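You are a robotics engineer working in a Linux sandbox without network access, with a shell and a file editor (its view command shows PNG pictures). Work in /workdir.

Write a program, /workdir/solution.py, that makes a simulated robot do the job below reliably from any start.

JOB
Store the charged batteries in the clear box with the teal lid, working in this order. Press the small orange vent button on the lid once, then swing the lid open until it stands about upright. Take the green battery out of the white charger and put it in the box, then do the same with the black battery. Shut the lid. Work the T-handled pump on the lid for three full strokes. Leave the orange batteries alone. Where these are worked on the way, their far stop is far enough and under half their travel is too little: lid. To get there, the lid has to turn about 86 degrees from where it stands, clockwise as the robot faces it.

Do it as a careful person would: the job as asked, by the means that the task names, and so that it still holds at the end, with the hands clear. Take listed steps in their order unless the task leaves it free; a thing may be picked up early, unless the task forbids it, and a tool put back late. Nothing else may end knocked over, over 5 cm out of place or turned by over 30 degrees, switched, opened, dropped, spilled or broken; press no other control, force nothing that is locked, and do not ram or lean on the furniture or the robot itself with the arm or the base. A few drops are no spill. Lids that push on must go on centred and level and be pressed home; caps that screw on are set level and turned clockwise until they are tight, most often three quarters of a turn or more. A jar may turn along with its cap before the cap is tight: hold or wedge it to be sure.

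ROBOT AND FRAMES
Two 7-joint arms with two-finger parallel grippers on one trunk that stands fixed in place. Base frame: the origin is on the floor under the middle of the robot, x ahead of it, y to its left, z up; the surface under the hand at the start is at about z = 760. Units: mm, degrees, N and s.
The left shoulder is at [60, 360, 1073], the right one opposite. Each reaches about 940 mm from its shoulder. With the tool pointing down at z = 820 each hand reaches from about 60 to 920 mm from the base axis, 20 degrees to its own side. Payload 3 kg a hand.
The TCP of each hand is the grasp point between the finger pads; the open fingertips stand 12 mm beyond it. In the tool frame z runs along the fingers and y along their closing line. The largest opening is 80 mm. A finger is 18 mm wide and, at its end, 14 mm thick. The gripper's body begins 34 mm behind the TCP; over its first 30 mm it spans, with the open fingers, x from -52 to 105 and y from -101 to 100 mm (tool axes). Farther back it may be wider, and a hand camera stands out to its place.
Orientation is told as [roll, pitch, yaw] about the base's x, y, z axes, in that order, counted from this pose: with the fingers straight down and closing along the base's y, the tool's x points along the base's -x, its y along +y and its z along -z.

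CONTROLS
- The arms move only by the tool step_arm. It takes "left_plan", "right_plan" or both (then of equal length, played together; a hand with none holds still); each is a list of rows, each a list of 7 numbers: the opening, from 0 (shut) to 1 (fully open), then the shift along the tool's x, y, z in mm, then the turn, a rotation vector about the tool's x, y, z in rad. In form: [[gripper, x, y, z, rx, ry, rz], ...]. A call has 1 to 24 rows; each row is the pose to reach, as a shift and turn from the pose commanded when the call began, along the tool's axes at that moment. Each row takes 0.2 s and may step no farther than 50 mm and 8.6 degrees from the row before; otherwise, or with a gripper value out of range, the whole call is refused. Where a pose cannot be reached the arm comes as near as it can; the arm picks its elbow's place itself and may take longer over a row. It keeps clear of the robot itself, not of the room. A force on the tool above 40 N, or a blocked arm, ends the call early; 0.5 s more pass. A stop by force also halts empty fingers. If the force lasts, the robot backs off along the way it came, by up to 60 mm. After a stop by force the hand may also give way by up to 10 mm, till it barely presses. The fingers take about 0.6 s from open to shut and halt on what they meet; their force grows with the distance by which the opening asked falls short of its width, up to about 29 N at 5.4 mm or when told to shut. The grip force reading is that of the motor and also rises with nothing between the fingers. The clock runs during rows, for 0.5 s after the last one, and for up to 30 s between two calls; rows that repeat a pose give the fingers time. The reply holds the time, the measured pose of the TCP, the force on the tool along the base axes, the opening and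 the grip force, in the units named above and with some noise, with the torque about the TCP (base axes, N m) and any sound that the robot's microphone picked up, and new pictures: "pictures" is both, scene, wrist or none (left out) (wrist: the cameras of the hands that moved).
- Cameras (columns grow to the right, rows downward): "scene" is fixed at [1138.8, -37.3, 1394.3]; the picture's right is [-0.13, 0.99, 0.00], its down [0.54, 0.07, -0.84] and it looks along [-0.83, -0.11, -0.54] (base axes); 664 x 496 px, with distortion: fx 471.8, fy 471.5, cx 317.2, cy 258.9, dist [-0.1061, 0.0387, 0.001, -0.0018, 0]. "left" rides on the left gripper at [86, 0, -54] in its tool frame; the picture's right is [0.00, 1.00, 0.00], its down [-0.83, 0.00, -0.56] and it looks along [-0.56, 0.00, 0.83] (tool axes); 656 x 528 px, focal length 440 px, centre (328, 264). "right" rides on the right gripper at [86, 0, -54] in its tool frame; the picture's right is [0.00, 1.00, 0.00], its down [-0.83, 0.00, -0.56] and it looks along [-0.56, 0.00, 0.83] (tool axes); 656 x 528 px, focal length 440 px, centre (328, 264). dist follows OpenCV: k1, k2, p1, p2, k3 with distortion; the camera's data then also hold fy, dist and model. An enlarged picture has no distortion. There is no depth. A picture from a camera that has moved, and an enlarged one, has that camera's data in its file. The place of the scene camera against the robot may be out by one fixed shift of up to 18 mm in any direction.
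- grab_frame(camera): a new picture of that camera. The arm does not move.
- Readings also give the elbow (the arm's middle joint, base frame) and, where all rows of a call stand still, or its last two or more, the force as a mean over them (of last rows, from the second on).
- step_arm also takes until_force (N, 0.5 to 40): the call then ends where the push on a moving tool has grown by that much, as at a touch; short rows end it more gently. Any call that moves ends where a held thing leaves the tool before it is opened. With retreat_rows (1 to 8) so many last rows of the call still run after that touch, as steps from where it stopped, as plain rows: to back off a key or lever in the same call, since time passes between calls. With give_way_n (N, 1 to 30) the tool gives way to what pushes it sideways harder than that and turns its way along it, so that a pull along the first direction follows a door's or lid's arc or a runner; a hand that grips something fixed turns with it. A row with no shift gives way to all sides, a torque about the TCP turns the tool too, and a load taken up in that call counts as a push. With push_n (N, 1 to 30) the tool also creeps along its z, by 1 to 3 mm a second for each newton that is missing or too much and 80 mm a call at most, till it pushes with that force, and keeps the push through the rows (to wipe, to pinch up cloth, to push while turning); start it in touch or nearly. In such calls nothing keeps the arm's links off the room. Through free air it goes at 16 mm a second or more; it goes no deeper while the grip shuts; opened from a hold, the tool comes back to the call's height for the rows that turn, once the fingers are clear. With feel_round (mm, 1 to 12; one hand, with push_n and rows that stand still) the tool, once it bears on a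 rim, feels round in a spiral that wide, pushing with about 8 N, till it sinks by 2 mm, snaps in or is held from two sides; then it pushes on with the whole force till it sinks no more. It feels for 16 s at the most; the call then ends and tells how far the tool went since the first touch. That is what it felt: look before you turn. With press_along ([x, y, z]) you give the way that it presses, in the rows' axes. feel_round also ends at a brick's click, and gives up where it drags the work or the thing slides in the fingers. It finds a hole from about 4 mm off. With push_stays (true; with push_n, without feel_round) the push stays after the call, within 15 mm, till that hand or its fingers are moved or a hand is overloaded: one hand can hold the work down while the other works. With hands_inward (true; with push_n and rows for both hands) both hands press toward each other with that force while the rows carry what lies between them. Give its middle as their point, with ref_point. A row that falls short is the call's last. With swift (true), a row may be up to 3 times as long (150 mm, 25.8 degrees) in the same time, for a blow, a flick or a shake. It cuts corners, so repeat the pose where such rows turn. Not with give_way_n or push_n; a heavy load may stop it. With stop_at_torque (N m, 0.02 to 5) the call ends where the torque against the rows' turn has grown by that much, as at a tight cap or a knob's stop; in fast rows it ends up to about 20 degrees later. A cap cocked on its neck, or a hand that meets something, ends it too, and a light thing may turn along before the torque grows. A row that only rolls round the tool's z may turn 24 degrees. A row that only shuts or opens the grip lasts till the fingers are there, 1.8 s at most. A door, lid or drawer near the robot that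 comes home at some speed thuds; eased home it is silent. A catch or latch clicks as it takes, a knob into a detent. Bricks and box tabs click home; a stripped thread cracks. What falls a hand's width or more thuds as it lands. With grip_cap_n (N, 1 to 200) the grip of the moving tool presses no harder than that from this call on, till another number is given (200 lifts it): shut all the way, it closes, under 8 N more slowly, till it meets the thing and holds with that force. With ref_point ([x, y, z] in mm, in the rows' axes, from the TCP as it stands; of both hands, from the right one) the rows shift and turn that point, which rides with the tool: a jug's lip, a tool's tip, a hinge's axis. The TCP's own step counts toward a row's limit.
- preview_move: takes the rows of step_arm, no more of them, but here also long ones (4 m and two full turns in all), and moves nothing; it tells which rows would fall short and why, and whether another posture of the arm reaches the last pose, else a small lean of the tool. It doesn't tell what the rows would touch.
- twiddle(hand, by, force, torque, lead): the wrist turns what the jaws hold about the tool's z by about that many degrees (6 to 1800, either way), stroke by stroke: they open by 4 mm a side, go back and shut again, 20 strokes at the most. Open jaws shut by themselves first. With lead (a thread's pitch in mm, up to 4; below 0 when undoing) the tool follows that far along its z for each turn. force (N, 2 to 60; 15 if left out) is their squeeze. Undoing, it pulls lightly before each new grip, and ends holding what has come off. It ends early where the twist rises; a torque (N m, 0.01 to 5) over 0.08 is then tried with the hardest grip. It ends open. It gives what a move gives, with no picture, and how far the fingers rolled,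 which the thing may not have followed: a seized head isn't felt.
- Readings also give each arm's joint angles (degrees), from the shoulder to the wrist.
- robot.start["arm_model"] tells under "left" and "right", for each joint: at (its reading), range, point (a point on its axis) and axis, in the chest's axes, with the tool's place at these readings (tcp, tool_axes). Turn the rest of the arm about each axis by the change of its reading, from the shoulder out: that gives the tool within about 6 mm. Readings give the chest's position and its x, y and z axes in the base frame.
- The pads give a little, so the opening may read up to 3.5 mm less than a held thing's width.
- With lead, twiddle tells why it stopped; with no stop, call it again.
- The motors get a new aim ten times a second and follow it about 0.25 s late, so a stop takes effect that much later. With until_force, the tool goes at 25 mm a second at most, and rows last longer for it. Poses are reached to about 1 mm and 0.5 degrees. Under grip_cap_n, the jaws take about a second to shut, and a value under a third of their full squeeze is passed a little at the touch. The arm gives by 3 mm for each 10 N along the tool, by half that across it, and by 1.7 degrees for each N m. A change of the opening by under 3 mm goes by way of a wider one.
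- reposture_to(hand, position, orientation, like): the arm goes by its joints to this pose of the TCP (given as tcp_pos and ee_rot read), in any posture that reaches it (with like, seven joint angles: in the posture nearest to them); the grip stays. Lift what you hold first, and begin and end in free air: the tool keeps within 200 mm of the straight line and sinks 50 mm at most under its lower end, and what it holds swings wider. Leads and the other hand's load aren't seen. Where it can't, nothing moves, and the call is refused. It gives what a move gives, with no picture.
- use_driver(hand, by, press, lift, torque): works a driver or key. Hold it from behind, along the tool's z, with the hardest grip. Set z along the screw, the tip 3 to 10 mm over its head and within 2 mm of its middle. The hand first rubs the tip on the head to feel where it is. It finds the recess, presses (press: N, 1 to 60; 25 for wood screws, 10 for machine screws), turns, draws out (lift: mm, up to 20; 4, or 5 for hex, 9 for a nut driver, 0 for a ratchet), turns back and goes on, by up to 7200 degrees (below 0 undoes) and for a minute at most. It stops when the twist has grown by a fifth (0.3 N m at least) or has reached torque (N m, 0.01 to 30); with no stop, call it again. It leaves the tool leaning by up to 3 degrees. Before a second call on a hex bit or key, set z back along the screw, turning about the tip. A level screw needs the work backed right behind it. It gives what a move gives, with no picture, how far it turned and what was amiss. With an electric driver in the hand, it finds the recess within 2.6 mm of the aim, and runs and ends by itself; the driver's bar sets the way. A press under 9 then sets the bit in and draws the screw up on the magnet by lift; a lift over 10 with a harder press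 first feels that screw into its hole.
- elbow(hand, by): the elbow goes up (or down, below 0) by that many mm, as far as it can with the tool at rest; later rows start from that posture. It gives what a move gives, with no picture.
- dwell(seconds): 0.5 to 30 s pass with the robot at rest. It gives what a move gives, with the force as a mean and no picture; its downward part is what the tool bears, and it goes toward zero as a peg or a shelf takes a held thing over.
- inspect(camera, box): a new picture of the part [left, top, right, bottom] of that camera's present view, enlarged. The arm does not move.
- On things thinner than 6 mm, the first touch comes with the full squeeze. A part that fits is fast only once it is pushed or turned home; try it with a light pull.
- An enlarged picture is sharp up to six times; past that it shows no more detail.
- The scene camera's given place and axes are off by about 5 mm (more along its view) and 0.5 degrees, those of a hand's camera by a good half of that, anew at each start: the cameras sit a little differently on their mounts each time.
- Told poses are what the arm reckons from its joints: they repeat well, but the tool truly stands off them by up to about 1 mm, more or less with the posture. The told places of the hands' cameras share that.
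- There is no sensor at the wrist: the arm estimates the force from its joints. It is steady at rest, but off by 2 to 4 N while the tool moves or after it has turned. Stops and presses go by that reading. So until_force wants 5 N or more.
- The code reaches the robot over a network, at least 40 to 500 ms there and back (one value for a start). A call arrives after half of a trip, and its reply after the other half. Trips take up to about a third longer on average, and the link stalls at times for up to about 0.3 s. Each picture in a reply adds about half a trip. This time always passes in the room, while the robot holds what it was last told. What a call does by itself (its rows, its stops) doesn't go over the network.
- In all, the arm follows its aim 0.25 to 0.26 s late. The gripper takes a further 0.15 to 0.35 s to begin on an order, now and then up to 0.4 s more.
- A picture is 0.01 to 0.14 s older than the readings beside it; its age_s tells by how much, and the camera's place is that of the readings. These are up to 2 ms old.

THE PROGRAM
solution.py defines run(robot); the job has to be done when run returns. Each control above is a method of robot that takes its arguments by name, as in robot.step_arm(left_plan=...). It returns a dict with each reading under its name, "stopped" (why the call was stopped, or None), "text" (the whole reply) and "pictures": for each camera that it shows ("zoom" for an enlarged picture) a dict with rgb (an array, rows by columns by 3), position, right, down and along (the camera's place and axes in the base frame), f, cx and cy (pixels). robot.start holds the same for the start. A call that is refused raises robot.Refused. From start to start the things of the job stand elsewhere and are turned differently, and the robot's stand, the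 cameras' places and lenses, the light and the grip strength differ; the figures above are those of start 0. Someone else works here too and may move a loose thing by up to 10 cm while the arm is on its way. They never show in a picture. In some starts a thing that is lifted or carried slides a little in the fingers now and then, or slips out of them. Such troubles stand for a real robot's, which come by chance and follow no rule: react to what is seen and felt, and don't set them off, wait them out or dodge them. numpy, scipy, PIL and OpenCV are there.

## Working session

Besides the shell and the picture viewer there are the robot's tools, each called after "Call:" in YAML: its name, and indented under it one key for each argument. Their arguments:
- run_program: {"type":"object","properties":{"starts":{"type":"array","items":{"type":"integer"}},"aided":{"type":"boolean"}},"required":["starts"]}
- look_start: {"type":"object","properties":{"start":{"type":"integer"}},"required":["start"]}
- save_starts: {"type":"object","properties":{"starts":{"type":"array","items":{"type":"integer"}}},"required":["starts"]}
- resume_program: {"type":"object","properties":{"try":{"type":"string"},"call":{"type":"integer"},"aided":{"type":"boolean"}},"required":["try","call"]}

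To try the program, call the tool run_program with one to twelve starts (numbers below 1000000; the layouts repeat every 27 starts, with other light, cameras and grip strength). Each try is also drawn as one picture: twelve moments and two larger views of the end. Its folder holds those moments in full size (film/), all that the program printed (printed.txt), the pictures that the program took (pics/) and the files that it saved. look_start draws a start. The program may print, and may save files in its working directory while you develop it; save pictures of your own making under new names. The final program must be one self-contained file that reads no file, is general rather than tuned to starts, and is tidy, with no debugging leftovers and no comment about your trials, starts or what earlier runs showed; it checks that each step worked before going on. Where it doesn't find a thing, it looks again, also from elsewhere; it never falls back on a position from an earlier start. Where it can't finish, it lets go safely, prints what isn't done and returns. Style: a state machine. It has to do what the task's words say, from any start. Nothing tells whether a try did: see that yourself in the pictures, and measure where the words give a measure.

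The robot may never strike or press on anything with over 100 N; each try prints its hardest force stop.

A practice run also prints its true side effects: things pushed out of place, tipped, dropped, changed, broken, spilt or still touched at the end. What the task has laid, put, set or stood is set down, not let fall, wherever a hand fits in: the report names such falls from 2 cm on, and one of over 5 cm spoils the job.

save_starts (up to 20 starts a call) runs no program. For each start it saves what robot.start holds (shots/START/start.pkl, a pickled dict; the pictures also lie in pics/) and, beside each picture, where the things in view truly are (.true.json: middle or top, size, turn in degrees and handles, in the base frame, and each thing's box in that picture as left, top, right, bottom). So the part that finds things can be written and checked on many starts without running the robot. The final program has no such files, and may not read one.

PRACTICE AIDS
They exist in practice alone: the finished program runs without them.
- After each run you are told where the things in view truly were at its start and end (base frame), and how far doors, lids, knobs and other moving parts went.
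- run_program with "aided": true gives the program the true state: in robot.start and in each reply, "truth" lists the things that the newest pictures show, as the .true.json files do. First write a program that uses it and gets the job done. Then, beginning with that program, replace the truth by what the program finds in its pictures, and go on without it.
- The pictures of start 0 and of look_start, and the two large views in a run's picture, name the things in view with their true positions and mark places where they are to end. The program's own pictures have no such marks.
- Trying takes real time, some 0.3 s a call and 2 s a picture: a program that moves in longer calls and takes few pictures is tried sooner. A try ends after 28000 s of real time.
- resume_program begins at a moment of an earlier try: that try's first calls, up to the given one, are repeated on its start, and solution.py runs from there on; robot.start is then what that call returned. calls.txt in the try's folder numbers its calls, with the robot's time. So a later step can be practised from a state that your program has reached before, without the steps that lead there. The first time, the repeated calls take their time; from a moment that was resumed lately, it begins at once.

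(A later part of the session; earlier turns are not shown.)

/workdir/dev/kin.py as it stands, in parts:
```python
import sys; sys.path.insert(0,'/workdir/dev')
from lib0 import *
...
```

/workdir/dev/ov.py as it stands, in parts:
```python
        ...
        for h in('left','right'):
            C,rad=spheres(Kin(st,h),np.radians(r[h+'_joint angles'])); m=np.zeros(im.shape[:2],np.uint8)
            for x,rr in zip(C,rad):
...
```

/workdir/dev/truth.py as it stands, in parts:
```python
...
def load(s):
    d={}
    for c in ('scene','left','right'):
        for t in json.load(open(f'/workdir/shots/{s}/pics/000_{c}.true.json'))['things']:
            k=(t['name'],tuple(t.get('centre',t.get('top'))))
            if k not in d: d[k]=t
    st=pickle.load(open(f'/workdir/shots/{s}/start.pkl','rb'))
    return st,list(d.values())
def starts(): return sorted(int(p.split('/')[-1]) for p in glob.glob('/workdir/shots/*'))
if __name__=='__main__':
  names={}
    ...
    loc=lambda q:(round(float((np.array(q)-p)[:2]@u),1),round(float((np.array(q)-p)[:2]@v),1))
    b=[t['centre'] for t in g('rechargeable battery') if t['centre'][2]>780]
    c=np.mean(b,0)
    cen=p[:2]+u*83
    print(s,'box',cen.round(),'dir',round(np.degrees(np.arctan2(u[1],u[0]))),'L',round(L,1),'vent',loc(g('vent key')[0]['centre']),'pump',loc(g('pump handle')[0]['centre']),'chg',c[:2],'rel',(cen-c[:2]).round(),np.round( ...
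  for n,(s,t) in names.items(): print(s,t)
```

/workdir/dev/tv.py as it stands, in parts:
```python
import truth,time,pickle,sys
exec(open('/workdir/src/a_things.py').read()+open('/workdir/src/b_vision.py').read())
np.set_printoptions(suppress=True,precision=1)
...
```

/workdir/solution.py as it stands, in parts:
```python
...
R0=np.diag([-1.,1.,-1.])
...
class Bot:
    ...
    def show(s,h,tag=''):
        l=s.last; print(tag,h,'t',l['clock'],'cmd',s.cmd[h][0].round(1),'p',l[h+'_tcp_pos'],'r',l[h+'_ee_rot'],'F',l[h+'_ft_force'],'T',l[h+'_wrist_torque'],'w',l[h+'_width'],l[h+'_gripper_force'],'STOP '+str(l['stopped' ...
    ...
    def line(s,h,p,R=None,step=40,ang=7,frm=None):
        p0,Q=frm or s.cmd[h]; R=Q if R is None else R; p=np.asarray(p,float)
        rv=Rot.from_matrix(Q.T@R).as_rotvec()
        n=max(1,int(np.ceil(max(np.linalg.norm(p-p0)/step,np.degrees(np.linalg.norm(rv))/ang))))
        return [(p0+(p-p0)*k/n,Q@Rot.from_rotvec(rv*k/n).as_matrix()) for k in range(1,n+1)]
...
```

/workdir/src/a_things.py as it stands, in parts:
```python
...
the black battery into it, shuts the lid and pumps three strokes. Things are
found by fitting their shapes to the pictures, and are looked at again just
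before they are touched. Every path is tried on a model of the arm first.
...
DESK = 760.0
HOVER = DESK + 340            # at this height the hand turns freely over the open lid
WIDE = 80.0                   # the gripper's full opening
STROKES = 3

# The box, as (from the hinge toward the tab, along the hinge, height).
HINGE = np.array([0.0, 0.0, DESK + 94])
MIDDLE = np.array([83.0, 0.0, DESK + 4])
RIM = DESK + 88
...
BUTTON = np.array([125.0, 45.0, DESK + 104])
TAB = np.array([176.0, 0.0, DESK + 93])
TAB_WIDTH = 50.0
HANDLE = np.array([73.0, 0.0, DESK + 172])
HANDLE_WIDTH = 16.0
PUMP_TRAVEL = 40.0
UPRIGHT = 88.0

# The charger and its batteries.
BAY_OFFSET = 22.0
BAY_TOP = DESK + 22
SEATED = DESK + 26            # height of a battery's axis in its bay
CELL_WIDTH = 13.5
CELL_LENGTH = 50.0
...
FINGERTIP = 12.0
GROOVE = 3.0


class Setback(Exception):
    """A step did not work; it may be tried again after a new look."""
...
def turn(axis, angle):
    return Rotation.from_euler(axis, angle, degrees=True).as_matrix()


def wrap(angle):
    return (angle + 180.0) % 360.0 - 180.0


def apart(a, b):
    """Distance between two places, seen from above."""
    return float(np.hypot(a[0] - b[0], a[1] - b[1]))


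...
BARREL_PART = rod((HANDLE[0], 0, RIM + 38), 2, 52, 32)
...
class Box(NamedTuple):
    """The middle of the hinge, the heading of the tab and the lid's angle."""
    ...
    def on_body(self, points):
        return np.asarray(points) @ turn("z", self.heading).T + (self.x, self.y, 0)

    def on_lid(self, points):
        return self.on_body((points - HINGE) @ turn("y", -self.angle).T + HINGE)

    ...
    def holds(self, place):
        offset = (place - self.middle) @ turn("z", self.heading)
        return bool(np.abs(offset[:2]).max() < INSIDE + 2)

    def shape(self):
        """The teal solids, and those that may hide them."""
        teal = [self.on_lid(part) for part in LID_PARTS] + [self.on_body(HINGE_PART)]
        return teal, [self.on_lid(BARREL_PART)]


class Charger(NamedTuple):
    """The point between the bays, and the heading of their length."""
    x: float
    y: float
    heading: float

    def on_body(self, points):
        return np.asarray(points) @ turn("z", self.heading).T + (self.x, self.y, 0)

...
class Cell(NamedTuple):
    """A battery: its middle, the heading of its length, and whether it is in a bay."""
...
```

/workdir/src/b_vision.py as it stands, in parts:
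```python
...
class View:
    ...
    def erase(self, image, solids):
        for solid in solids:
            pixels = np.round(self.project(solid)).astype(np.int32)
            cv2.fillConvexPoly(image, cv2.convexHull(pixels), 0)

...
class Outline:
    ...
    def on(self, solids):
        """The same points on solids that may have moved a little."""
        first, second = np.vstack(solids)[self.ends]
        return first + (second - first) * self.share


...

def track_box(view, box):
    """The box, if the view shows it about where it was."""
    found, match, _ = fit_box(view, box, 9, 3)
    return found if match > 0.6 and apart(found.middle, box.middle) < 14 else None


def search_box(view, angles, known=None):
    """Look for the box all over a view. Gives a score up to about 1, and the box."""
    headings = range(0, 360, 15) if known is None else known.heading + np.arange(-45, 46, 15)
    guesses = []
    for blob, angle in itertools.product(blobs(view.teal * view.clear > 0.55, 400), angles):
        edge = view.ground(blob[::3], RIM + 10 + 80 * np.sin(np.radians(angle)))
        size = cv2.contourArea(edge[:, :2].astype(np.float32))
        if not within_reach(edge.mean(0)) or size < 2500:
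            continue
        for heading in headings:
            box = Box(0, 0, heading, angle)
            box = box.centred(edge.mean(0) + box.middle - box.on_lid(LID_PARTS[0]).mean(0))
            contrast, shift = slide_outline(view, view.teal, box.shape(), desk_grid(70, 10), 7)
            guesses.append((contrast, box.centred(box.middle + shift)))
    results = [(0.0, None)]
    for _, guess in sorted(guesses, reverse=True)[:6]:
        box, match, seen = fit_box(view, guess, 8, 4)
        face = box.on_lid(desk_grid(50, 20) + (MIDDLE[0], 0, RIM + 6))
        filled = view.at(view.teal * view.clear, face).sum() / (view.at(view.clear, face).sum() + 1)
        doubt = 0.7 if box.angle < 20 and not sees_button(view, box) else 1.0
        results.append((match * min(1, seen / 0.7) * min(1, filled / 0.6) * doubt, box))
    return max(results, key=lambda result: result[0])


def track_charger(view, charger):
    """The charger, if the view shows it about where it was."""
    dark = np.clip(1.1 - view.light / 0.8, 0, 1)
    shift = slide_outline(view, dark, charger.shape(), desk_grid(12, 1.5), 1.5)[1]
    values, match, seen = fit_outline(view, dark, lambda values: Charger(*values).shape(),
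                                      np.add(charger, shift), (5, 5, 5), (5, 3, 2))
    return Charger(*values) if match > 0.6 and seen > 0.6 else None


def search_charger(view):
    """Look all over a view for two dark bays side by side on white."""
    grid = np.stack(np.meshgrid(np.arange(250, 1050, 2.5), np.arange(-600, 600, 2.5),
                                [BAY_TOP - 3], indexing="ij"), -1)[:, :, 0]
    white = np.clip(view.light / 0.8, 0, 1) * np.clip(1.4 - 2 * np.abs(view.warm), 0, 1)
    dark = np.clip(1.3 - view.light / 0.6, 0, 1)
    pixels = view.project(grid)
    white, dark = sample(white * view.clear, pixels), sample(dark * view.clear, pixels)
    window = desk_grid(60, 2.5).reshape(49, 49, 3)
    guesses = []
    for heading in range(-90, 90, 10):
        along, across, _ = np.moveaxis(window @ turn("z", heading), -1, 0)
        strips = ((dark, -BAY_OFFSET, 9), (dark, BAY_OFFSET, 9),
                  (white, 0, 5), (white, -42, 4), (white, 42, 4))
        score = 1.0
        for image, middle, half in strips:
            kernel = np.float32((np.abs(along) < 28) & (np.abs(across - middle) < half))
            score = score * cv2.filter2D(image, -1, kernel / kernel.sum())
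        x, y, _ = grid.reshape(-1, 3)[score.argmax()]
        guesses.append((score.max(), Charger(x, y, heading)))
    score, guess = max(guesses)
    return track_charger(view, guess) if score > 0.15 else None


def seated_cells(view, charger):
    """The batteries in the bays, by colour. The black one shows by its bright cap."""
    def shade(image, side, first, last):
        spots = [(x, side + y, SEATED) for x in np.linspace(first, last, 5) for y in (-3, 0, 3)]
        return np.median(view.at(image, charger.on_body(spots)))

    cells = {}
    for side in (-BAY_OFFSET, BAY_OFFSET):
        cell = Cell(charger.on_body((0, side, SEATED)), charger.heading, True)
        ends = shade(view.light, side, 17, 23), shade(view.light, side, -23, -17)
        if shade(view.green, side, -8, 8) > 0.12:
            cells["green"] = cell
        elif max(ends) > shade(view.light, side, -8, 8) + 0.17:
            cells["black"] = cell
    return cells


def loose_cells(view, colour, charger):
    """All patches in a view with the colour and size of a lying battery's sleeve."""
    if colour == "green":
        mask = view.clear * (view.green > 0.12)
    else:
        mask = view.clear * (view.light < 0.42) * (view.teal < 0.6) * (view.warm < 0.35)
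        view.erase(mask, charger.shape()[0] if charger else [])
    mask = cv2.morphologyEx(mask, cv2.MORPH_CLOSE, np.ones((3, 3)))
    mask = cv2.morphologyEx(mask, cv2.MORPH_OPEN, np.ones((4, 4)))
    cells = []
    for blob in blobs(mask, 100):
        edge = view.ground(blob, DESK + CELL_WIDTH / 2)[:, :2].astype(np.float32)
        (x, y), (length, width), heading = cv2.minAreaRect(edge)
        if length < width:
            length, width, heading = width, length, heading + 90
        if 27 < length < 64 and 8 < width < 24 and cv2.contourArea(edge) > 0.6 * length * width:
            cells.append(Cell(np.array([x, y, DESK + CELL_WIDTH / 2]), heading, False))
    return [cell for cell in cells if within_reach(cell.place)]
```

View /tmp/m.jpg

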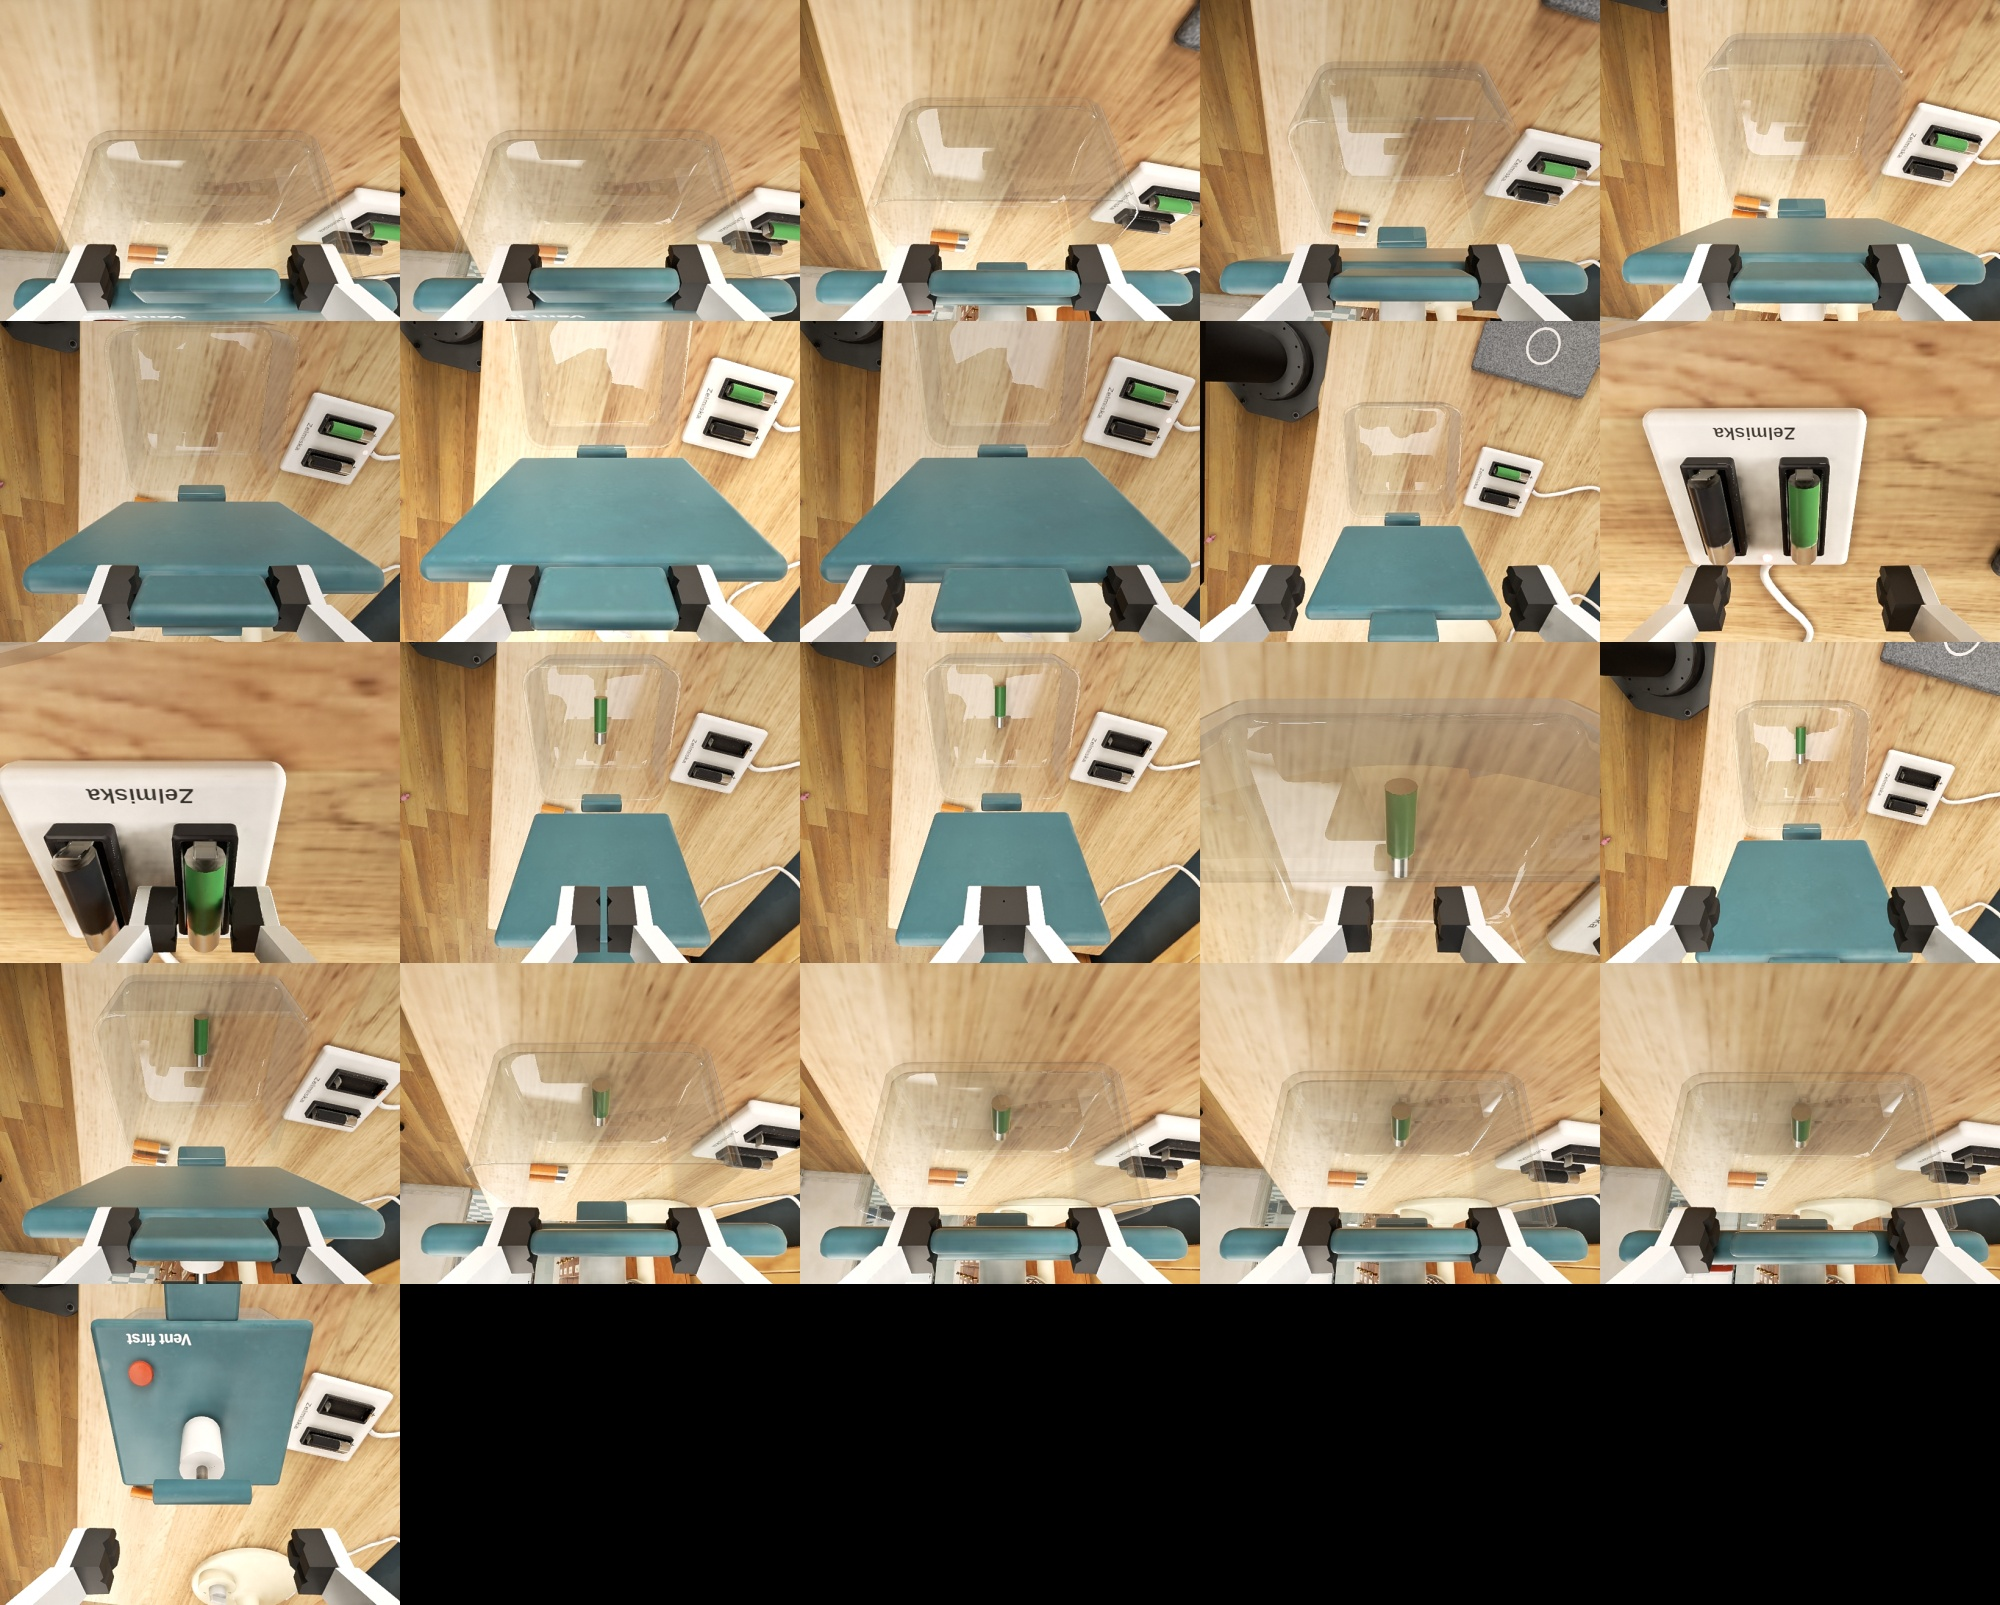

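```bash
cd /workdir; cat > src/c_arm.py <<'E'

# --------------------------------------------------------------------------
# Moving
# --------------------------------------------------------------------------

# Balls (x, y, z, radius) that cover the left hand and wrist, in the tool frame.
HAND_BALLS = np.array(
    [(0, y, -56, 20) for y in np.linspace(-82, 82, 7)]
    + [(0, y, -76, 26) for y in np.linspace(-78, 78, 5)]
    + [(0, y, -96, 30) for y in (-70, 0, 70)]
    + [(-38, y, z, 17) for y in (-8, 8) for z in (-68, -88)]
    + [(88, 0, -57, 21), (65, 0, -72, 12), (45, 0, -85, 12), (0, 60, -122, 30)]
    + [(0, 0, z, 48) for z in (-130, -175, -207, -245)], float)
# Balls (along, across, radius) that cover the forearm, from the wrist.
FOREARM_BALLS = np.array(
    [(0, 0, 56), (0, 40, 52), (0, 82, 50), (-50, 92, 36), (-90, 88, 35), (-130, 80, 35),
     (-175, 50, 45), (-220, 10, 56), (-270, 0, 58), (-330, 0, 60)], float)
FINGER_PART = np.array([(x, y, z) for x in (-11, 11) for y, z in
                        ((-1, 13), (15, 13), (-1, -8), (30, -34), (8, -34))], float)


def pose_at(place, facing, lean):
    return np.array([*place, facing, lean], float)


def at_height(pose, height):
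    return np.array([*pose[:2], height, *pose[3:]], float)


def raised(pose, by):
    return at_height(pose, pose[2] + by)


def tool_axes(poses):
    """The tool's axes, as columns, at one pose or at several."""
    angles = np.insert(poses[..., 3:], 1, 180.0, axis=-1)
    return Rotation.from_euler("ZXY", angles, degrees=True).as_matrix()


def strides(a, b, step, swing):
    """How many steps of that length and turn lie between two poses."""
    return max(np.linalg.norm((b - a)[:3]) / step, np.linalg.norm((b - a)[3:]) / swing)


def between(a, b, step, swing):
    """Evenly spaced poses after a, up to b."""
    return list(np.linspace(a, b, int(np.ceil(strides(a, b, step, swing))) + 1)[1:])


class Arm:
    """A model of one arm that works on many postures at once."""

    def __init__(self, start, name):
        model = start["arm_model"][name]
        origin, chest = np.array(start["chest position"]), np.array(start["chest axes"])
        self.side = 1 if name == "left" else -1
        self.rest = np.array(model["at"])
        self.least, self.most = np.array(model["range"]).T
        self.points = model["point"] @ chest + origin
        self.axes = model["axis"] @ chest
        self.tcp = model["tcp"] @ chest + origin
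        self.tool = (model["tool_axes"] @ chest).T

    def forward(self, joints):
        """The TCP, the tool's axes, and the point and axis of each joint."""
        turned = np.tile(np.eye(3), (len(joints), 1, 1))
        points, axes = [np.tile(self.points[0], (len(joints), 1))], []
        links = np.diff([*self.points, self.tcp], axis=0)
        for link, axis, angles in zip(links, self.axes, (joints - self.rest).T):
            axes.append(turned @ axis)
            turned = turned @ Rotation.from_rotvec(np.outer(angles, axis), degrees=True).as_matrix()
            points.append(points[-1] + turned @ link)
        return points[-1], turned @ self.tool, np.stack(points[:-1], 1), np.stack(axes, 1)

    def reach(self, joints, poses):
        """The nearest postures for these poses, and by how much they miss."""
        goal = tool_axes(poses)
        for _ in range(3):
            tcp, tool, points, axes = self.forward(joints)
            miss = np.hstack([poses[:, :3] - tcp, 150 * np.cross(tool, goal, axis=1).sum(2)])
            slope = np.concatenate([np.cross(axes, tcp[:, None] - points), 300 * axes], 2)
            damped = slope.transpose(0, 2, 1) @ slope + 100 * np.eye(6)
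            change = (slope @ np.linalg.solve(damped, miss[:, :, None]))[:, :, 0]
            joints = np.clip(joints + np.degrees(change), self.least, self.most)
        return joints, np.linalg.norm(miss, axis=1)

    def leeway(self, joints):
        """Degrees left to a joint's stop, a stretched elbow or a stretched wrist."""
        return np.column_stack([joints - self.least, self.most - joints,
                                joints[:, 3] - 33, 145 - joints[:, 5]]).min(1)

    def balls(self, joints, extra):
        """Centres and radii of the extra balls on the tool, then of those on the arm."""
        tcp, tool, points, axes = self.forward(joints)
        hand = np.vstack([extra, HAND_BALLS * (1, self.side, 1, 1)])
        centres = [tcp[:, None] + hand[:, :3] @ tool.transpose(0, 2, 1),
                   points[:, 4:5] - self.side * FOREARM_BALLS[:, :2] @ axes[:, 4:6]]
        return np.concatenate(centres, 1), np.r_[hand[:, 3], FOREARM_BALLS[:, 2]]


class Hand:
    """One arm of the robot: its moves, its readings and its camera."""

    def __init__(self, robot, name):
        self.robot, self.name, self.reply = robot, name, robot.start
        self.arm = Arm(robot.start, name)
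        self.mount = calibrate(robot.start["pictures"][name], *self.measured())
        self.parking = np.array([280, 560 * self.arm.side, DESK + 470, 180, 0], float)
        self.pose, self.opening, self.sounds = self.parking, WIDE, ""
        self.adopt_readings()

    def reading(self, key):
        return np.array(self.reply[f"{self.name}_{key}"], float)

    def measured(self):
        turned = Rotation.from_euler("xyz", self.reading("ee_rot"), degrees=True).as_matrix()
        return self.reading("tcp_pos"), turned * (-1, 1, -1)

    def adopt_readings(self):
        """Take the measured pose as the commanded one."""
        place, self.tool = self.measured()
        facing = np.degrees(np.arctan2(self.tool[0, 1], -self.tool[1, 1]))
        lean = np.degrees(np.arctan2(self.tool[2, 0], -self.tool[2, 2]))
        self.pose = pose_at(place, self.pose[3] + wrap(facing - self.pose[3]), lean)

    @property
    def parked(self):
        return apart(self.pose, self.parking) < 50

    def grips(self, width):
        return self.opening == 0 and -4.5 < self.reading("width") - width < 4.5

    def play(self, poses, **options):
        """Play one row for each pose. Gives why the robot stopped early, or None."""
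        self.sounds = ""
        for batch in np.array_split(poses, (len(poses) + 23) // 24):
            tools = tool_axes(batch)
            rows = np.column_stack([np.full(len(batch), self.opening / WIDE),
                                    (batch - self.pose)[:, :3] @ self.tool,
                                    Rotation.from_matrix(self.tool.T @ tools).as_rotvec()])
            self.reply = self.robot.step_arm(**{f"{self.name}_plan": rows.tolist()}, **options)
            self.sounds += "".join(line for line in self.reply["text"].splitlines()
                                   if line.startswith("heard"))
            self.pose, self.tool = batch[-1], tools[-1]
            if self.reply["stopped"]:
                self.pose = batch[len(batch) // 2]
                self.adopt_readings()
                return self.reply["stopped"]
        return None

    def move(self, corners, step=45.0, smooth=False):
        """Go by straight lines through these poses, with that many mm to a row."""
        poses = []
        for a, b in zip([self.pose, *corners], corners):
            leg = between(a, b, step, 8.0)
            poses += leg if smooth else leg + leg[-1:]
        stopped = self.play(poses or [self.pose])
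        if stopped:
            raise Setback(stopped)
        aim = self.pose
        self.adopt_readings()
        error = strides(aim, self.pose, 3.0, 1.5)
        if error < 1:
            self.pose, self.tool = aim, tool_axes(aim)
        elif error > 4:
            raise Setback(f"the {self.name} hand fell short of its aim")

    def sink(self, height, force=8.0):
        """Go slowly down to a height. Tells whether a touch ended the move before."""
        stopped = self.play(between(self.pose, at_height(self.pose, height), 20.0, 8.0),
                            until_force=force)
        return bool(stopped)

    def set_opening(self, opening, force=200):
        self.opening = opening
        self.play([self.pose] * 2, grip_cap_n=force)

    def look(self):
        """A new view from this hand, with the fingers left out."""
        picture = self.robot.grab_frame(camera=self.name)["pictures"][self.name]
        tcp, tool = self.measured()
        view = View(picture, tcp + tool @ self.mount.place, self.mount.axes @ tool.T)
        finger = FINGER_PART + (0, self.reading("width") / 2, 0)
        view.erase(view.clear, [finger * (1, side, 1) @ tool.T + tcp for side in (-1, 1)])
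        return view


# --------------------------------------------------------------------------
# Planning
# --------------------------------------------------------------------------

class Route(NamedTuple):
    """A hand's way to the first pose of a piece of work, and the poses of that work."""
    hand: Hand
    way: list
    work: np.ndarray
    dislike: float


def gaps(centres, radii, frame, low, high):
    """From each ball to a block whose corners are given in a thing's frame."""
    middle = np.add(low, high) / 2
    axes = frame(middle + np.eye(3)) - frame(middle)
    beyond = np.abs((centres - frame(middle)) @ axes.T) - np.subtract(high, middle)
    return np.linalg.norm(np.maximum(beyond, 0), axis=-1) - radii


def shortfall(value, wanted, unit):
    return (np.maximum(wanted - value, 0) / unit) ** 2


class Planner:
    """Picks the hand, the grasp and the way that keep farthest from everything."""

    HOPELESS = 1000.0

    def __init__(self, box, charger, opening, loaded):
        self.loaded = loaded
        self.fingers = [(0, side * (opening / 2 + out), z, radius) for side in (-1, 1)
                        for out, z, radius in ((6, 4, 8), (12, -17, 13))]
        if loaded:
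            self.fingers.append((0, 0, FINGERTIP, CELL_LENGTH / 2))
        self.middle = LOOKOUTS[0][:3] if box is None else box.middle
        self.walls, self.solids = ([], []) if box is None else box.blocks()
        sides = [self.middle[1]]
        if charger is not None:
            self.solids.append((charger.on_body, (-50, -50, DESK), (50, 50, SEATED + 7)))
            sides.append(charger.y)
        self.zone = min(sides) - 120, max(sides) + 120

    def gate(self):
        """The pose near the robot through which a hand comes to the work and leaves it."""
        return np.array([310, np.clip(self.middle[1], -200, 200), HOVER + 80, 180, 0], float)

    def best(self, hands, choices):
        """The best route for one of the choices, each a dislike and the poses of the work."""
        drafts = [Route(hand, self.ways(hand, work[0])[0], work, dislike)
                  for hand in hands for dislike, poses in choices
                  for work in self.windings(hand, np.array(poses))]
        routes = [draft._replace(way=way) for _, draft in self.ranked(drafts)[:5]
                  for way in self.ways(draft.hand, draft.work[0])]
        cost, route = self.ranked(routes)[0]
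        if cost > self.HOPELESS:
            raise Setback("there is no clear way to the place")
        return route

    @staticmethod
    def windings(hand, work):
        """The work with its facing counted in each way that the wrist might allow."""
        whole_turns = [work + (0, 0, 0, 360 * n, 0) for n in range(-2, 3)]
        return [w for w in whole_turns if abs(w[0, 3] - 180 + 80 * hand.arm.side) < 210]

    def ways(self, hand, goal):
        """Ways to a pose. The first one turns the hand high over the middle of the box."""
        lead = [self.gate()] if hand.parked else []
        start = [hand.pose, *lead][-1]
        if strides(start, goal, 30, 15) < 1:
            return [lead + [goal]]
        lowest = max(start[2], goal[2])
        spots = start[:2], self.middle[:2], goal[:2]
        orders = [(0, 1, 1, 2), *itertools.combinations_with_replacement(range(3), 4)]
        return [lead + [pose_at((*spots[n], height), *pose[3:])
                        for n, pose in zip(order, (start, start, goal, goal))] + [goal]
                for height in np.unique(np.maximum([0, HOVER - 100, HOVER], lowest))[::-1]
                for order in orders]

    def ranked(self, routes):
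        pairs = []
        for hand in {route.hand for route in routes}:
            own = [route for route in routes if route.hand is hand]
            pairs += zip(self.costs(hand, own), own)
        return sorted(pairs, key=lambda pair: pair[0])

    def costs(self, hand, routes):
        """Play the routes on the arm's model, and add up what speaks against each."""
        paths, arrivals = [], []
        for route in routes:
            corners = [hand.pose, *route.way, *route.work]
            legs = [between(a, b, 30, 12) for a, b in zip(corners, corners[1:])]
            paths.append(sum(legs, [hand.pose]))
            arrivals.append(sum(map(len, legs[:len(route.way)])))
        joints = np.tile(hand.reading("joint angles"), (len(routes), 1))
        costs = np.array([route.dislike for route in routes], float)
        for n in range(max(map(len, paths))):
            live = [k for k, path in enumerate(paths) if n < len(path) and costs[k] < self.HOPELESS]
            if not live:
                break
            poses = np.array([paths[k][n] for k in live])
            joints[live], miss = hand.arm.reach(joints[live], poses)
            costs[live] += (0.03 + self.HOPELESS * (miss > 3)
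                            + shortfall(hand.arm.leeway(joints[live]), 14, 8)
                            + self.crowding(hand.arm, joints[live], n > np.array(arrivals)[live])
                            + self.loaded * (poses[:, 2] - DESK) / 2000)
        return costs

    def crowding(self, arm, joints, working):
        """How much too near to things each posture comes. At work the fingers may touch."""
        centres, radii = arm.balls(joints, self.fingers)
        excused = 1e3 * np.outer(working, np.arange(len(radii)) < len(self.fingers))
        x, y, z = np.moveaxis(centres, -1, 0)
        room = np.min([z - radii - DESK + excused]
                      + [gaps(centres, radii, *solid) + excused for solid in self.solids]
                      + [gaps(centres, radii, *wall) for wall in self.walls], axis=2)
        cost = (shortfall(room, 35, 25) + shortfall(room, 0, 0.3)).sum(0)

        # Tall things may stand beside the work, so the arm keeps over it where it can.
        stray = np.min([np.maximum(self.zone[0] - y, y - self.zone[1]),
                        x - self.middle[0], z - (DESK + 280)], axis=0) + radii
        return cost + shortfall(-stray.max(1), 0, 60)

E
cat > src/d_job.py <<'E'

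# --------------------------------------------------------------------------
# The job
# --------------------------------------------------------------------------

class State(enum.Enum):
    PREPARE = enum.auto()
    LOCATE = enum.auto()
    VENT = enum.auto()
    OPEN = enum.auto()
    SEEK = enum.auto()
    FETCH = enum.auto()
    STOW = enum.auto()
    SHUT = enum.auto()
    PUMP = enum.auto()
    RECOVER = enum.auto()
    LET_GO = enum.auto()
    FINISH = enum.auto()
    END = enum.auto()


class Step(NamedTuple):
    words: str
    state: State
    colour: str = ""


STEPS = (Step("press the vent button", State.VENT),
         Step("open the lid", State.OPEN),
         Step("put the green battery in the box", State.FETCH, "green"),
         Step("put the black battery in the box", State.FETCH, "black"),
         Step("shut the lid", State.SHUT),
         Step("work the pump for three strokes", State.PUMP))


def tip_depth(lean):
    """How far the lowest corner of the fingertips lies under the TCP."""
    return FINGERTIP * np.cos(np.radians(lean)) + 9 * abs(np.sin(np.radians(lean)))


class Job:
    """The state machine. Each state is the method of its name, and gives the next state."""

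    PATIENCE = 6              # setbacks that are borne in one step

    def __init__(self, robot):
        self.robot = robot
        self.hands = [Hand(robot, "left"), Hand(robot, "right")]
        self.hand = self.hands[0]     # the one that is, or last was, at work
        self.steps = list(STEPS)      # those still to do
        self.setbacks = 0
        self.strokes = 0
        self.box = self.charger = None
        self.cell = None              # where the present step's battery was last seen
        self.load = 0.0               # its width between the fingers while it is held
        self.lost_at = None           # where it last left the fingers

    def run(self):
        state = State.PREPARE
        while state is not State.END:
            try:
                state = getattr(self, state.name.lower())()
            except (Setback, self.robot.Refused) as trouble:
                print(f"{state.name}: {trouble}")
                state = self.after_setback(state)
        undone = "; ".join(step.words for step in self.steps)
        print(f"Not done: {undone}." if undone else "The job is done.")

    def after_setback(self, state):
        self.setbacks += 1
        if self.setbacks <= self.PATIENCE:
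            return State.RECOVER
        return {State.LET_GO: State.FINISH, State.FINISH: State.END}.get(state, State.LET_GO)

    def resume(self):
        """The state in which the first open step goes on."""
        if not self.steps:
            return State.FINISH
        step = self.steps[0]
        if step.state is State.PUMP and self.box.angle > AJAR:
            return State.SHUT
        if not step.colour:
            return step.state
        if self.load:
            return State.STOW
        if self.box.angle < UPRIGHT - 12:
            return State.OPEN
        return State.SEEK if self.cell is None else State.FETCH

    def done(self, state):
        """Tick off the first open step, if it is the one that begins in this state."""
        if self.steps[0].state is state:
            print(f"Done: {self.steps.pop(0).words}.")
            self.setbacks, self.cell, self.lost_at = 0, None, None
        return self.resume()

    # ---- states ----

    def prepare(self):
        for hand in self.hands:
            hand.move([at_height(hand.pose, DESK + 510) - (60, 0, 0, 0, 0), hand.parking])
        return State.LOCATE

    def locate(self):
        angles = (0, 30, 60, UPRIGHT) if len(self.steps) < len(STEPS) else (0,)
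        results = []
        for view in self.outlooks([]):
            results.append(search_box(view, angles))
            self.charger = search_charger(view) or self.charger
            if results[-1][0] > 0.55:
                break
        score, box = max(results, key=lambda result: result[0])
        if score < 0.35:
            raise Setback("the box is not to be seen")
        self.box = box
        return self.resume()

    def vent(self):
        near, press = self.approach(self.vent_choices, self.sight_box, 0)
        before = self.box.on_lid(BUTTON)
        touched = self.hand.sink(press[2] - 8, force=10)
        clicked = "click" in self.hand.sounds
        on_button = touched and abs(self.hand.pose[2] - press[2]) < 4
        if clicked:
            self.done(State.VENT)
        self.hand.move([near])
        self.sight_box(self.hand.look())
        if not clicked and not (on_button and apart(before, self.box.on_lid(BUTTON)) < 12):
            raise Setback("the fingers missed the button")
        return self.done(State.VENT)

    def open(self):
        if self.box.angle < UPRIGHT - 8:
            self.swing_lid(UPRIGHT)
        if self.box.angle < UPRIGHT - 8:
            raise Setback(f"the lid stands at {self.box.angle:.0f} degrees")
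        return self.done(State.OPEN)

    def seek(self):
        spots = [self.lost_at, self.charger and self.charger.on_body((0, 0, DESK)), self.box.middle]
        for view in self.outlooks([spot for spot in spots if spot is not None]):
            self.cell = self.find_cell(view)
            if self.cell is not None:
                return self.done(State.FETCH) if self.box.holds(self.cell.place) else State.FETCH
        raise Setback("the battery is not to be seen")

    def fetch(self):
        near, grasp = self.approach(self.grasp_choices, self.sight_cell, 40)
        across = abs(wrap(2 * (grasp[3] - self.cell.heading))) < 90
        width = CELL_WIDTH if across else CELL_LENGTH

        # In a bay the fingertips have to land on its walls, close beside the battery.
        self.hand.set_opening(width + (7 if self.cell.seated else 22))
        touched = self.hand.sink(grasp[2] - 8, force=6)
        if not touched or self.hand.pose[2] > grasp[2] + (2.5 if self.cell.seated else 25):
            raise Setback("the fingers did not come down beside the battery")
        self.hand.set_opening(0)
        self.load = width
        self.hand.move([raised(self.hand.pose, 15)], step=3)
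        if not self.hand.grips(width):
            raise Setback("the battery is not between the fingers")
        self.hand.move([near], step=CARRY_STEP)
        return State.STOW

    def stow(self):
        near, low = self.approach(self.stow_choices, self.sight_box, 0)
        self.hand.move([at_height(low, RIM + 40)], step=12)
        self.hand.sink(low[2])
        if not self.hand.grips(self.load) or self.hand.pose[2] > low[2] + 6:
            raise Setback("the battery did not get down into the box")
        self.hand.set_opening(self.load + 12)
        self.load, self.cell, self.lost_at = 0.0, None, low[:3]
        self.hand.move([raised(near, 50)])
        view = self.hand.look()
        self.sight_box(view)
        cells = loose_cells(view, self.steps[0].colour, self.charger)
        stored = any(self.box.holds(cell.place) for cell in cells)
        return self.done(State.FETCH) if stored else State.SEEK

    def shut(self):
        if self.box.angle > AJAR:
            self.swing_lid(0)
        if self.box.angle > AJAR:
            raise Setback(f"the lid stands at {self.box.angle:.0f} degrees")
        return self.done(State.SHUT)

    def pump(self):
        near, bottom, top = self.approach(self.pump_choices, self.sight_box, 40)
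        if self.hand.sink(bottom[2]):
            raise Setback("the fingers met something above the handle")
        self.hand.set_opening(0)
        while self.strokes < STROKES:
            self.hand.move([top], step=4)
            reached = self.hand.reading("tcp_pos")[2]
            self.hand.move([raised(bottom, -1)], step=4)
            travel = reached - self.hand.reading("tcp_pos")[2]
            if not self.hand.grips(HANDLE_WIDTH) or travel < PUMP_TRAVEL - 3:
                raise Setback("the stroke was not a full one")
            self.strokes += 1
        self.hand.set_opening(40)
        self.hand.move([near])
        self.sight_box(self.hand.look())
        return self.done(State.PUMP)

    def recover(self):
        """Let go of all but a battery, draw back, and look afresh."""
        hand = self.hand
        if self.load and not hand.grips(self.load):
            self.load, self.lost_at = 0.0, hand.pose[:3]
        if not self.load:
            self.cell = None
            if hand.opening == 0:
                hand.set_opening(min(hand.reading("width") + 12, WIDE))
        if hand.pose[2] < HOVER:
            hand.move([raised(hand.pose, 40)], step=10)
            self.hover(self.box.middle, [hand])
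        return State.LOCATE if self.steps else State.FINISH

    def let_go(self):
        """Set a held battery down where it came from, and free the fingers."""
        if self.load and self.hand.grips(self.load):
            self.travel(self.plan(self.grasp_choices(), 0), 0)
            self.hand.sink(DESK)
        self.load = 0.0
        self.hand.set_opening(min(self.hand.reading("width") + 12, WIDE))
        self.hand.move([raised(self.hand.pose, 40)], step=10)
        return State.FINISH

    def finish(self):
        self.park()
        return State.END

    # ---- the ways in which each piece of work can be done ----

    def over(self, pose, height):
        """The pose from which a hand looks and comes down; it is higher after setbacks."""
        return at_height(pose, height + 25 * (self.setbacks % 3))

    def vent_choices(self):
        choices = []
        for aside, lean in itertools.product((-20, 0, 30, 60, 90), (-18, -8)):
            press = pose_at(self.box.on_lid(BUTTON), self.box.heading + aside, lean)
            press = raised(press, tip_depth(lean))
            choices.append((abs(aside) / 100, [self.over(press, DESK + 215), press]))
        return choices

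    def swing_choices(self, goal):
        angles = np.linspace(self.box.angle, goal, int(abs(goal - self.box.angle) / 8) + 2)
        choices = []
        for shut_lean, open_lean in itertools.product((-20, -10, 0), (0, 10, 20)):
            arc = [pose_at(self.box._replace(angle=angle).on_lid(TAB), self.box.heading,
                           np.interp(angle, (0, UPRIGHT), (shut_lean, open_lean)))
                   for angle in angles]
            first, last = (self.over(end, max(end[2] + 60, DESK + 205)) for end in (arc[0], arc[-1]))
            choices.append((abs(shut_lean + 20) / 100 + abs(open_lean - 10) / 100, [first, *arc, last]))
        return choices

    def grasp_choices(self):
        cell = self.cell
        floor = BAY_TOP if cell.seated else cell.place[2] - CELL_WIDTH / 2
        dislikes = {0: 0} if cell.seated else {0: 0, -25: 3, 25: 3, 90: 5}
        choices = []
        for aside, flip, lean in itertools.product(dislikes, (0, 180), range(-40, 41, 10)):
            grasp = pose_at(cell.place, cell.heading + aside + flip, lean)
            grasp = at_height(grasp, floor + tip_depth(lean))
            choices.append((dislikes[aside] + (lean / 20) ** 2, [self.over(grasp, RIM + 45), grasp]))
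        return choices

    def stow_choices(self):
        """The batteries go side by side, as low as the palm over the rim lets them."""
        side = 14 if self.steps[0].colour == "green" else -14
        choices = []
        for aside, ahead in itertools.product((-50, -25, 0, 25, 50), (10, 25)):
            place = MIDDLE + (ahead, 0, 0) + turn("z", aside) @ (0, side, 0)
            low = at_height(pose_at(self.box.on_body(place), self.box.heading + aside, 0), RIM - PALM)
            choices.append((abs(aside) / 50, [self.over(low, RIM + 105), low]))
        return choices

    def pump_choices(self):
        choices = []
        for aside in (-90, 90):
            bottom = raised(pose_at(self.box.on_body(HANDLE), self.box.heading + aside, 0), GROOVE)
            choices.append((0, [self.over(bottom, DESK + 255), bottom, raised(bottom, PUMP_TRAVEL)]))
        return choices

    # ---- moves that the states share ----

    def planner(self, opening):
        return Planner(self.box, self.charger, self.load or opening, bool(self.load))

    def plan(self, choices, opening, hands=None):
        hands = [self.hand] if self.load else hands or self.hands
        return self.planner(opening).best(hands, choices)

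    def travel(self, route, opening):
        if route.hand is not self.hand:
            self.park()
            self.hand = route.hand
        self.hand.opening = opening
        self.hand.move(route.way, step=CARRY_STEP if self.load else FREE_STEP)

    def park(self):
        if not self.hand.parked:
            planner = self.planner(self.hand.opening)
            route = planner.best([self.hand], [(0, [planner.gate()])])
            self.hand.move([*route.way, self.hand.parking])

    def hover(self, spot, hands):
        """Bring a hand's camera high over a spot."""
        choices = [(0, [pose_at((*spot[:2], height), facing, 15)])
                   for facing in range(0, 360, 30) for height in (HOVER - 60, HOVER)]
        opening = 0 if self.load else WIDE
        self.travel(self.plan(choices, opening, hands), opening)

    def approach(self, choices, sight, opening):
        """Go over a thing and look, until it is where the plan has it. Gives the work's poses."""
        route = self.plan(choices(), opening)
        for _ in range(5):
            self.travel(route, opening)
            sight(self.hand.look())
            route = self.plan(choices(), opening)
            if route.hand is self.hand and strides(self.hand.pose, route.work[0], 8, 5) < 1:
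                self.travel(route, opening)
                return route.work
        raise Setback("the thing does not stay where it was seen")

    def swing_lid(self, goal):
        """Pinch the tab lightly by its sides, so that it can pivot, and lead it round."""
        _, *arc, away = self.approach(lambda: self.swing_choices(goal), self.sight_box, 68)
        if self.hand.sink(arc[0][2]):
            raise Setback("the fingers met something above the tab")
        self.hand.set_opening(0, force=10)
        if not self.hand.grips(TAB_WIDTH):
            raise Setback("the tab is not between the fingers")
        self.hand.move(arc[1:], step=9, smooth=True)
        self.box = self.box._replace(angle=goal)
        self.hand.set_opening(WIDE)
        self.hand.move([away], step=25)
        self.sight_box(self.hand.look())

    # ---- looks that the states share ----

    def outlooks(self, spots):
        """Views, each from elsewhere: the hand, the room, over these spots, and from afar."""
        if not self.hand.parked:
            yield self.hand.look()
        yield View(self.robot.grab_frame(camera="scene")["pictures"]["scene"])
        for spot in spots:
            self.hover(spot, self.hands)
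            yield self.hand.look()
        for pose in LOOKOUTS:
            opening = 0 if self.load else WIDE
            self.travel(self.plan([(0, [pose])], opening), opening)
            yield self.hand.look()

    def sight_box(self, view):
        box = track_box(view, self.box)
        if box is None:
            score, box = search_box(view, [self.box.angle], self.box)
            if score < 0.45:
                raise Setback("the box is not where it was")
        self.box = box

    def sight_cell(self, view):
        self.cell = self.find_cell(view)
        if self.cell is None or self.box.holds(self.cell.place):
            raise Setback("the battery is not where it was")

    def find_cell(self, view):
        """The present step's battery, in its bay or lying loose, if the view shows it."""
        colour = self.steps[0].colour
        charger = self.charger and track_charger(view, self.charger) or search_charger(view)
        if charger is not None:
            self.charger = charger
            if colour in (seated := seated_cells(view, charger)):
                return seated[colour]
        if self.lost_at is None:
            return None
        cells = loose_cells(view, colour, self.charger)
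        return min(cells, key=lambda cell: apart(cell.place, self.lost_at), default=None)


def run(robot):
    Job(robot).run()
E
python3 - <<'E'
p='/workdir/src/a_things.py'; s=open(p).read()
s=s.replace('''STROKES = 3
''','''STROKES = 3
FREE_STEP, CARRY_STEP = 45.0, 25.0    # length of a row, with empty fingers and with a battery
LOOKOUTS = [np.array([380.0, y, DESK + 440, 180.0, 0.0]) for y in (0, 200, -200)]
''')
s=s.replace("TAB = np.array([176.0","TAB = np.array([177.0")
s=s.replace('''UPRIGHT = 88.0
''','''UPRIGHT = 88.0
AJAR = 4.0                    # a lid that is seen above this angle is not shut
''')
s=s.replace('''GROOVE = 3.0
''','''GROOVE = 3.0
PALM = 34.0
''')
s=s.replace('''        return teal, [self.on_lid(BARREL_PART)]
''','''        return teal, [self.on_lid(BARREL_PART)]

    def blocks(self):
        """Blocks (frame, low, high) to keep clear of: the walls, and the parts of the lid."""
        walls = [(self.on_body, (x, -75, DESK), (x + 4, 75, RIM)) for x in (8, 154)]
        walls += [(self.on_body, (8, y, DESK), (158, y + 4, RIM)) for y in (-75, 71)]
        return walls, [(self.on_lid, (0, -75, RIM), (160, 75, RIM + 12)),
                       (self.on_lid, (160, -25, RIM), (184, 25, RIM + 10)),
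                       (self.on_lid, (57, -16, RIM), (89, 16, RIM + 64)),
                       (self.on_lid, HANDLE - (8, 30, 8), HANDLE + (8, 30, 8))]
''')
open(p,'w').write(s)
p='/workdir/src/c_arm.py'; s=open(p).read()
s=s.replace("def move(self, corners, step=45.0,","def move(self, corners, step=FREE_STEP,")
open(p,'w').write(s)
E
cat > dev/harness.py <<'E'


# ======== development harness ========
import pickle as _pickle, time as _time
class _Spy:
    def __init__(s,robot):
        s.r=robot; s.start=robot.start; s.Refused=robot.Refused; s.log=[('start',{},robot.start)]; s.hook=None
    def __getattr__(s,name):
        def call(**kw):
            if s.hook: kw=s.hook(name,kw) or kw
            r=getattr(s.r,name)(**kw); s.log.append((name,kw,r)); n=len(s.log)-1
            if name=='step_arm':
                h='left' if 'left_plan' in kw else 'right'
                print(f'  #{n} t{r["clock"]} {h[0]} n{len(kw[h+"_plan"])}',*[f'{k}={v}' for k,v in kw.items() if 'plan' not in k],r[h+'_tcp_pos'],r[h+'_ee_rot'],'F',r[h+'_ft_force'],'w',r[h+'_width'],r[h+'_gripper_force'],[int(q) for q in r[h+'_joint angles']],*[x[:90] for x in r['text'].split('\n') if not x.startswith(('left','right','clock','chest'))])
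            else:
                print(f'  #{n}',name,kw)
                for t in r.get('truth') or []:
                    if t['name']=='lid': print('      T lid',t['pivot'][:2],round(float(np.degrees(np.arctan2(t['axis'][0],-t['axis'][1]))),1),t['now'])
                    if t['name']=='pump handle' and t['now']>.5: print('      T pump',t['now'])
                    if t['name']=='rechargeable battery': print('      T bat',t['centre'],t['yaw'],t['tilt'])
            return r
        return call
def _trace(cls,name,show):
    f=getattr(cls,name)
    def g(self,*a,**k):
        t=_time.process_time()
        if show is None: print('STATE',name)
        r=f(self,*a,**k)
        if show: print(f'    {name} {_time.process_time()-t:.1f}s',show(self,r))
        return r
    setattr(cls,name,g)
np.set_printoptions(suppress=True,precision=1,linewidth=200)
for _s in State:
    if _s is not State.END: _trace(Job,_s.name.lower(),None)
_trace(Job,'sight_box',lambda j,r:np.array(j.box))
_trace(Job,'locate',lambda j,r:(np.array(j.box),np.array(j.charger)))
_trace(Job,'find_cell',lambda j,r:(r,np.array(j.charger)))
_trace(Planner,'best',lambda p,r:f'{r.hand.name} {r.work[0]} top {max(w[2] for w in r.way):.0f}')
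def _setup(job,spy): pass
def run(robot):
    spy=_Spy(robot)
    try:
        job=Job(spy); _setup(job,spy); job.run()
    finally:
        _pickle.dump(spy.log,open('log.pkl','wb'))
E
cat > dev/build.sh <<'E'
#!/bin/bash
# build.sh [extra files...]
cd /workdir; (cat src/a_things.py; echo; cat src/b_vision.py src/c_arm.py src/d_job.py "$@") > solution.py; python3 -m py_compile solution.py; wc -l solution.py
E
chmod +x dev/build.sh; dev/build.sh
cat > dev/mock.py <<'E'
"""Kinematic mock: vision replaced by truth; reports true clearances."""
import sys,time,io,contextlib; sys.path.insert(0,'/workdir/dev')
import truth
exec(''.join(open('/workdir/src/'+f).read() for f in('a_things.py','b_vision.py','c_arm.py','d_job.py')))
np.set_printoptions(suppress=True,precision=0,linewidth=200)
class Mock:
    class Refused(Exception): pass
    def __init__(s,st,box,ch):
        s.start=st; s.last={k:v for k,v in st.items() if k!='pictures'}; s.box=box; s.ch=ch; s.t=0
        s.arm={h:Arm(st,h) for h in('left','right')}; s.q={h:np.array([st[h+'_joint angles']]) for h in s.arm}
        s.cmd={h:(np.array(st[h+'_tcp_pos']),np.diag([-1.,1,-1])) for h in s.arm}; s.min={}; s.state=''
    def note(s,k,v):
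        if k not in s.min or v<s.min[k][0]: s.min[k]=(round(float(v)),s.state)
    def grab_frame(s,camera): s.t+=.4; return {'pictures':{camera:None}}
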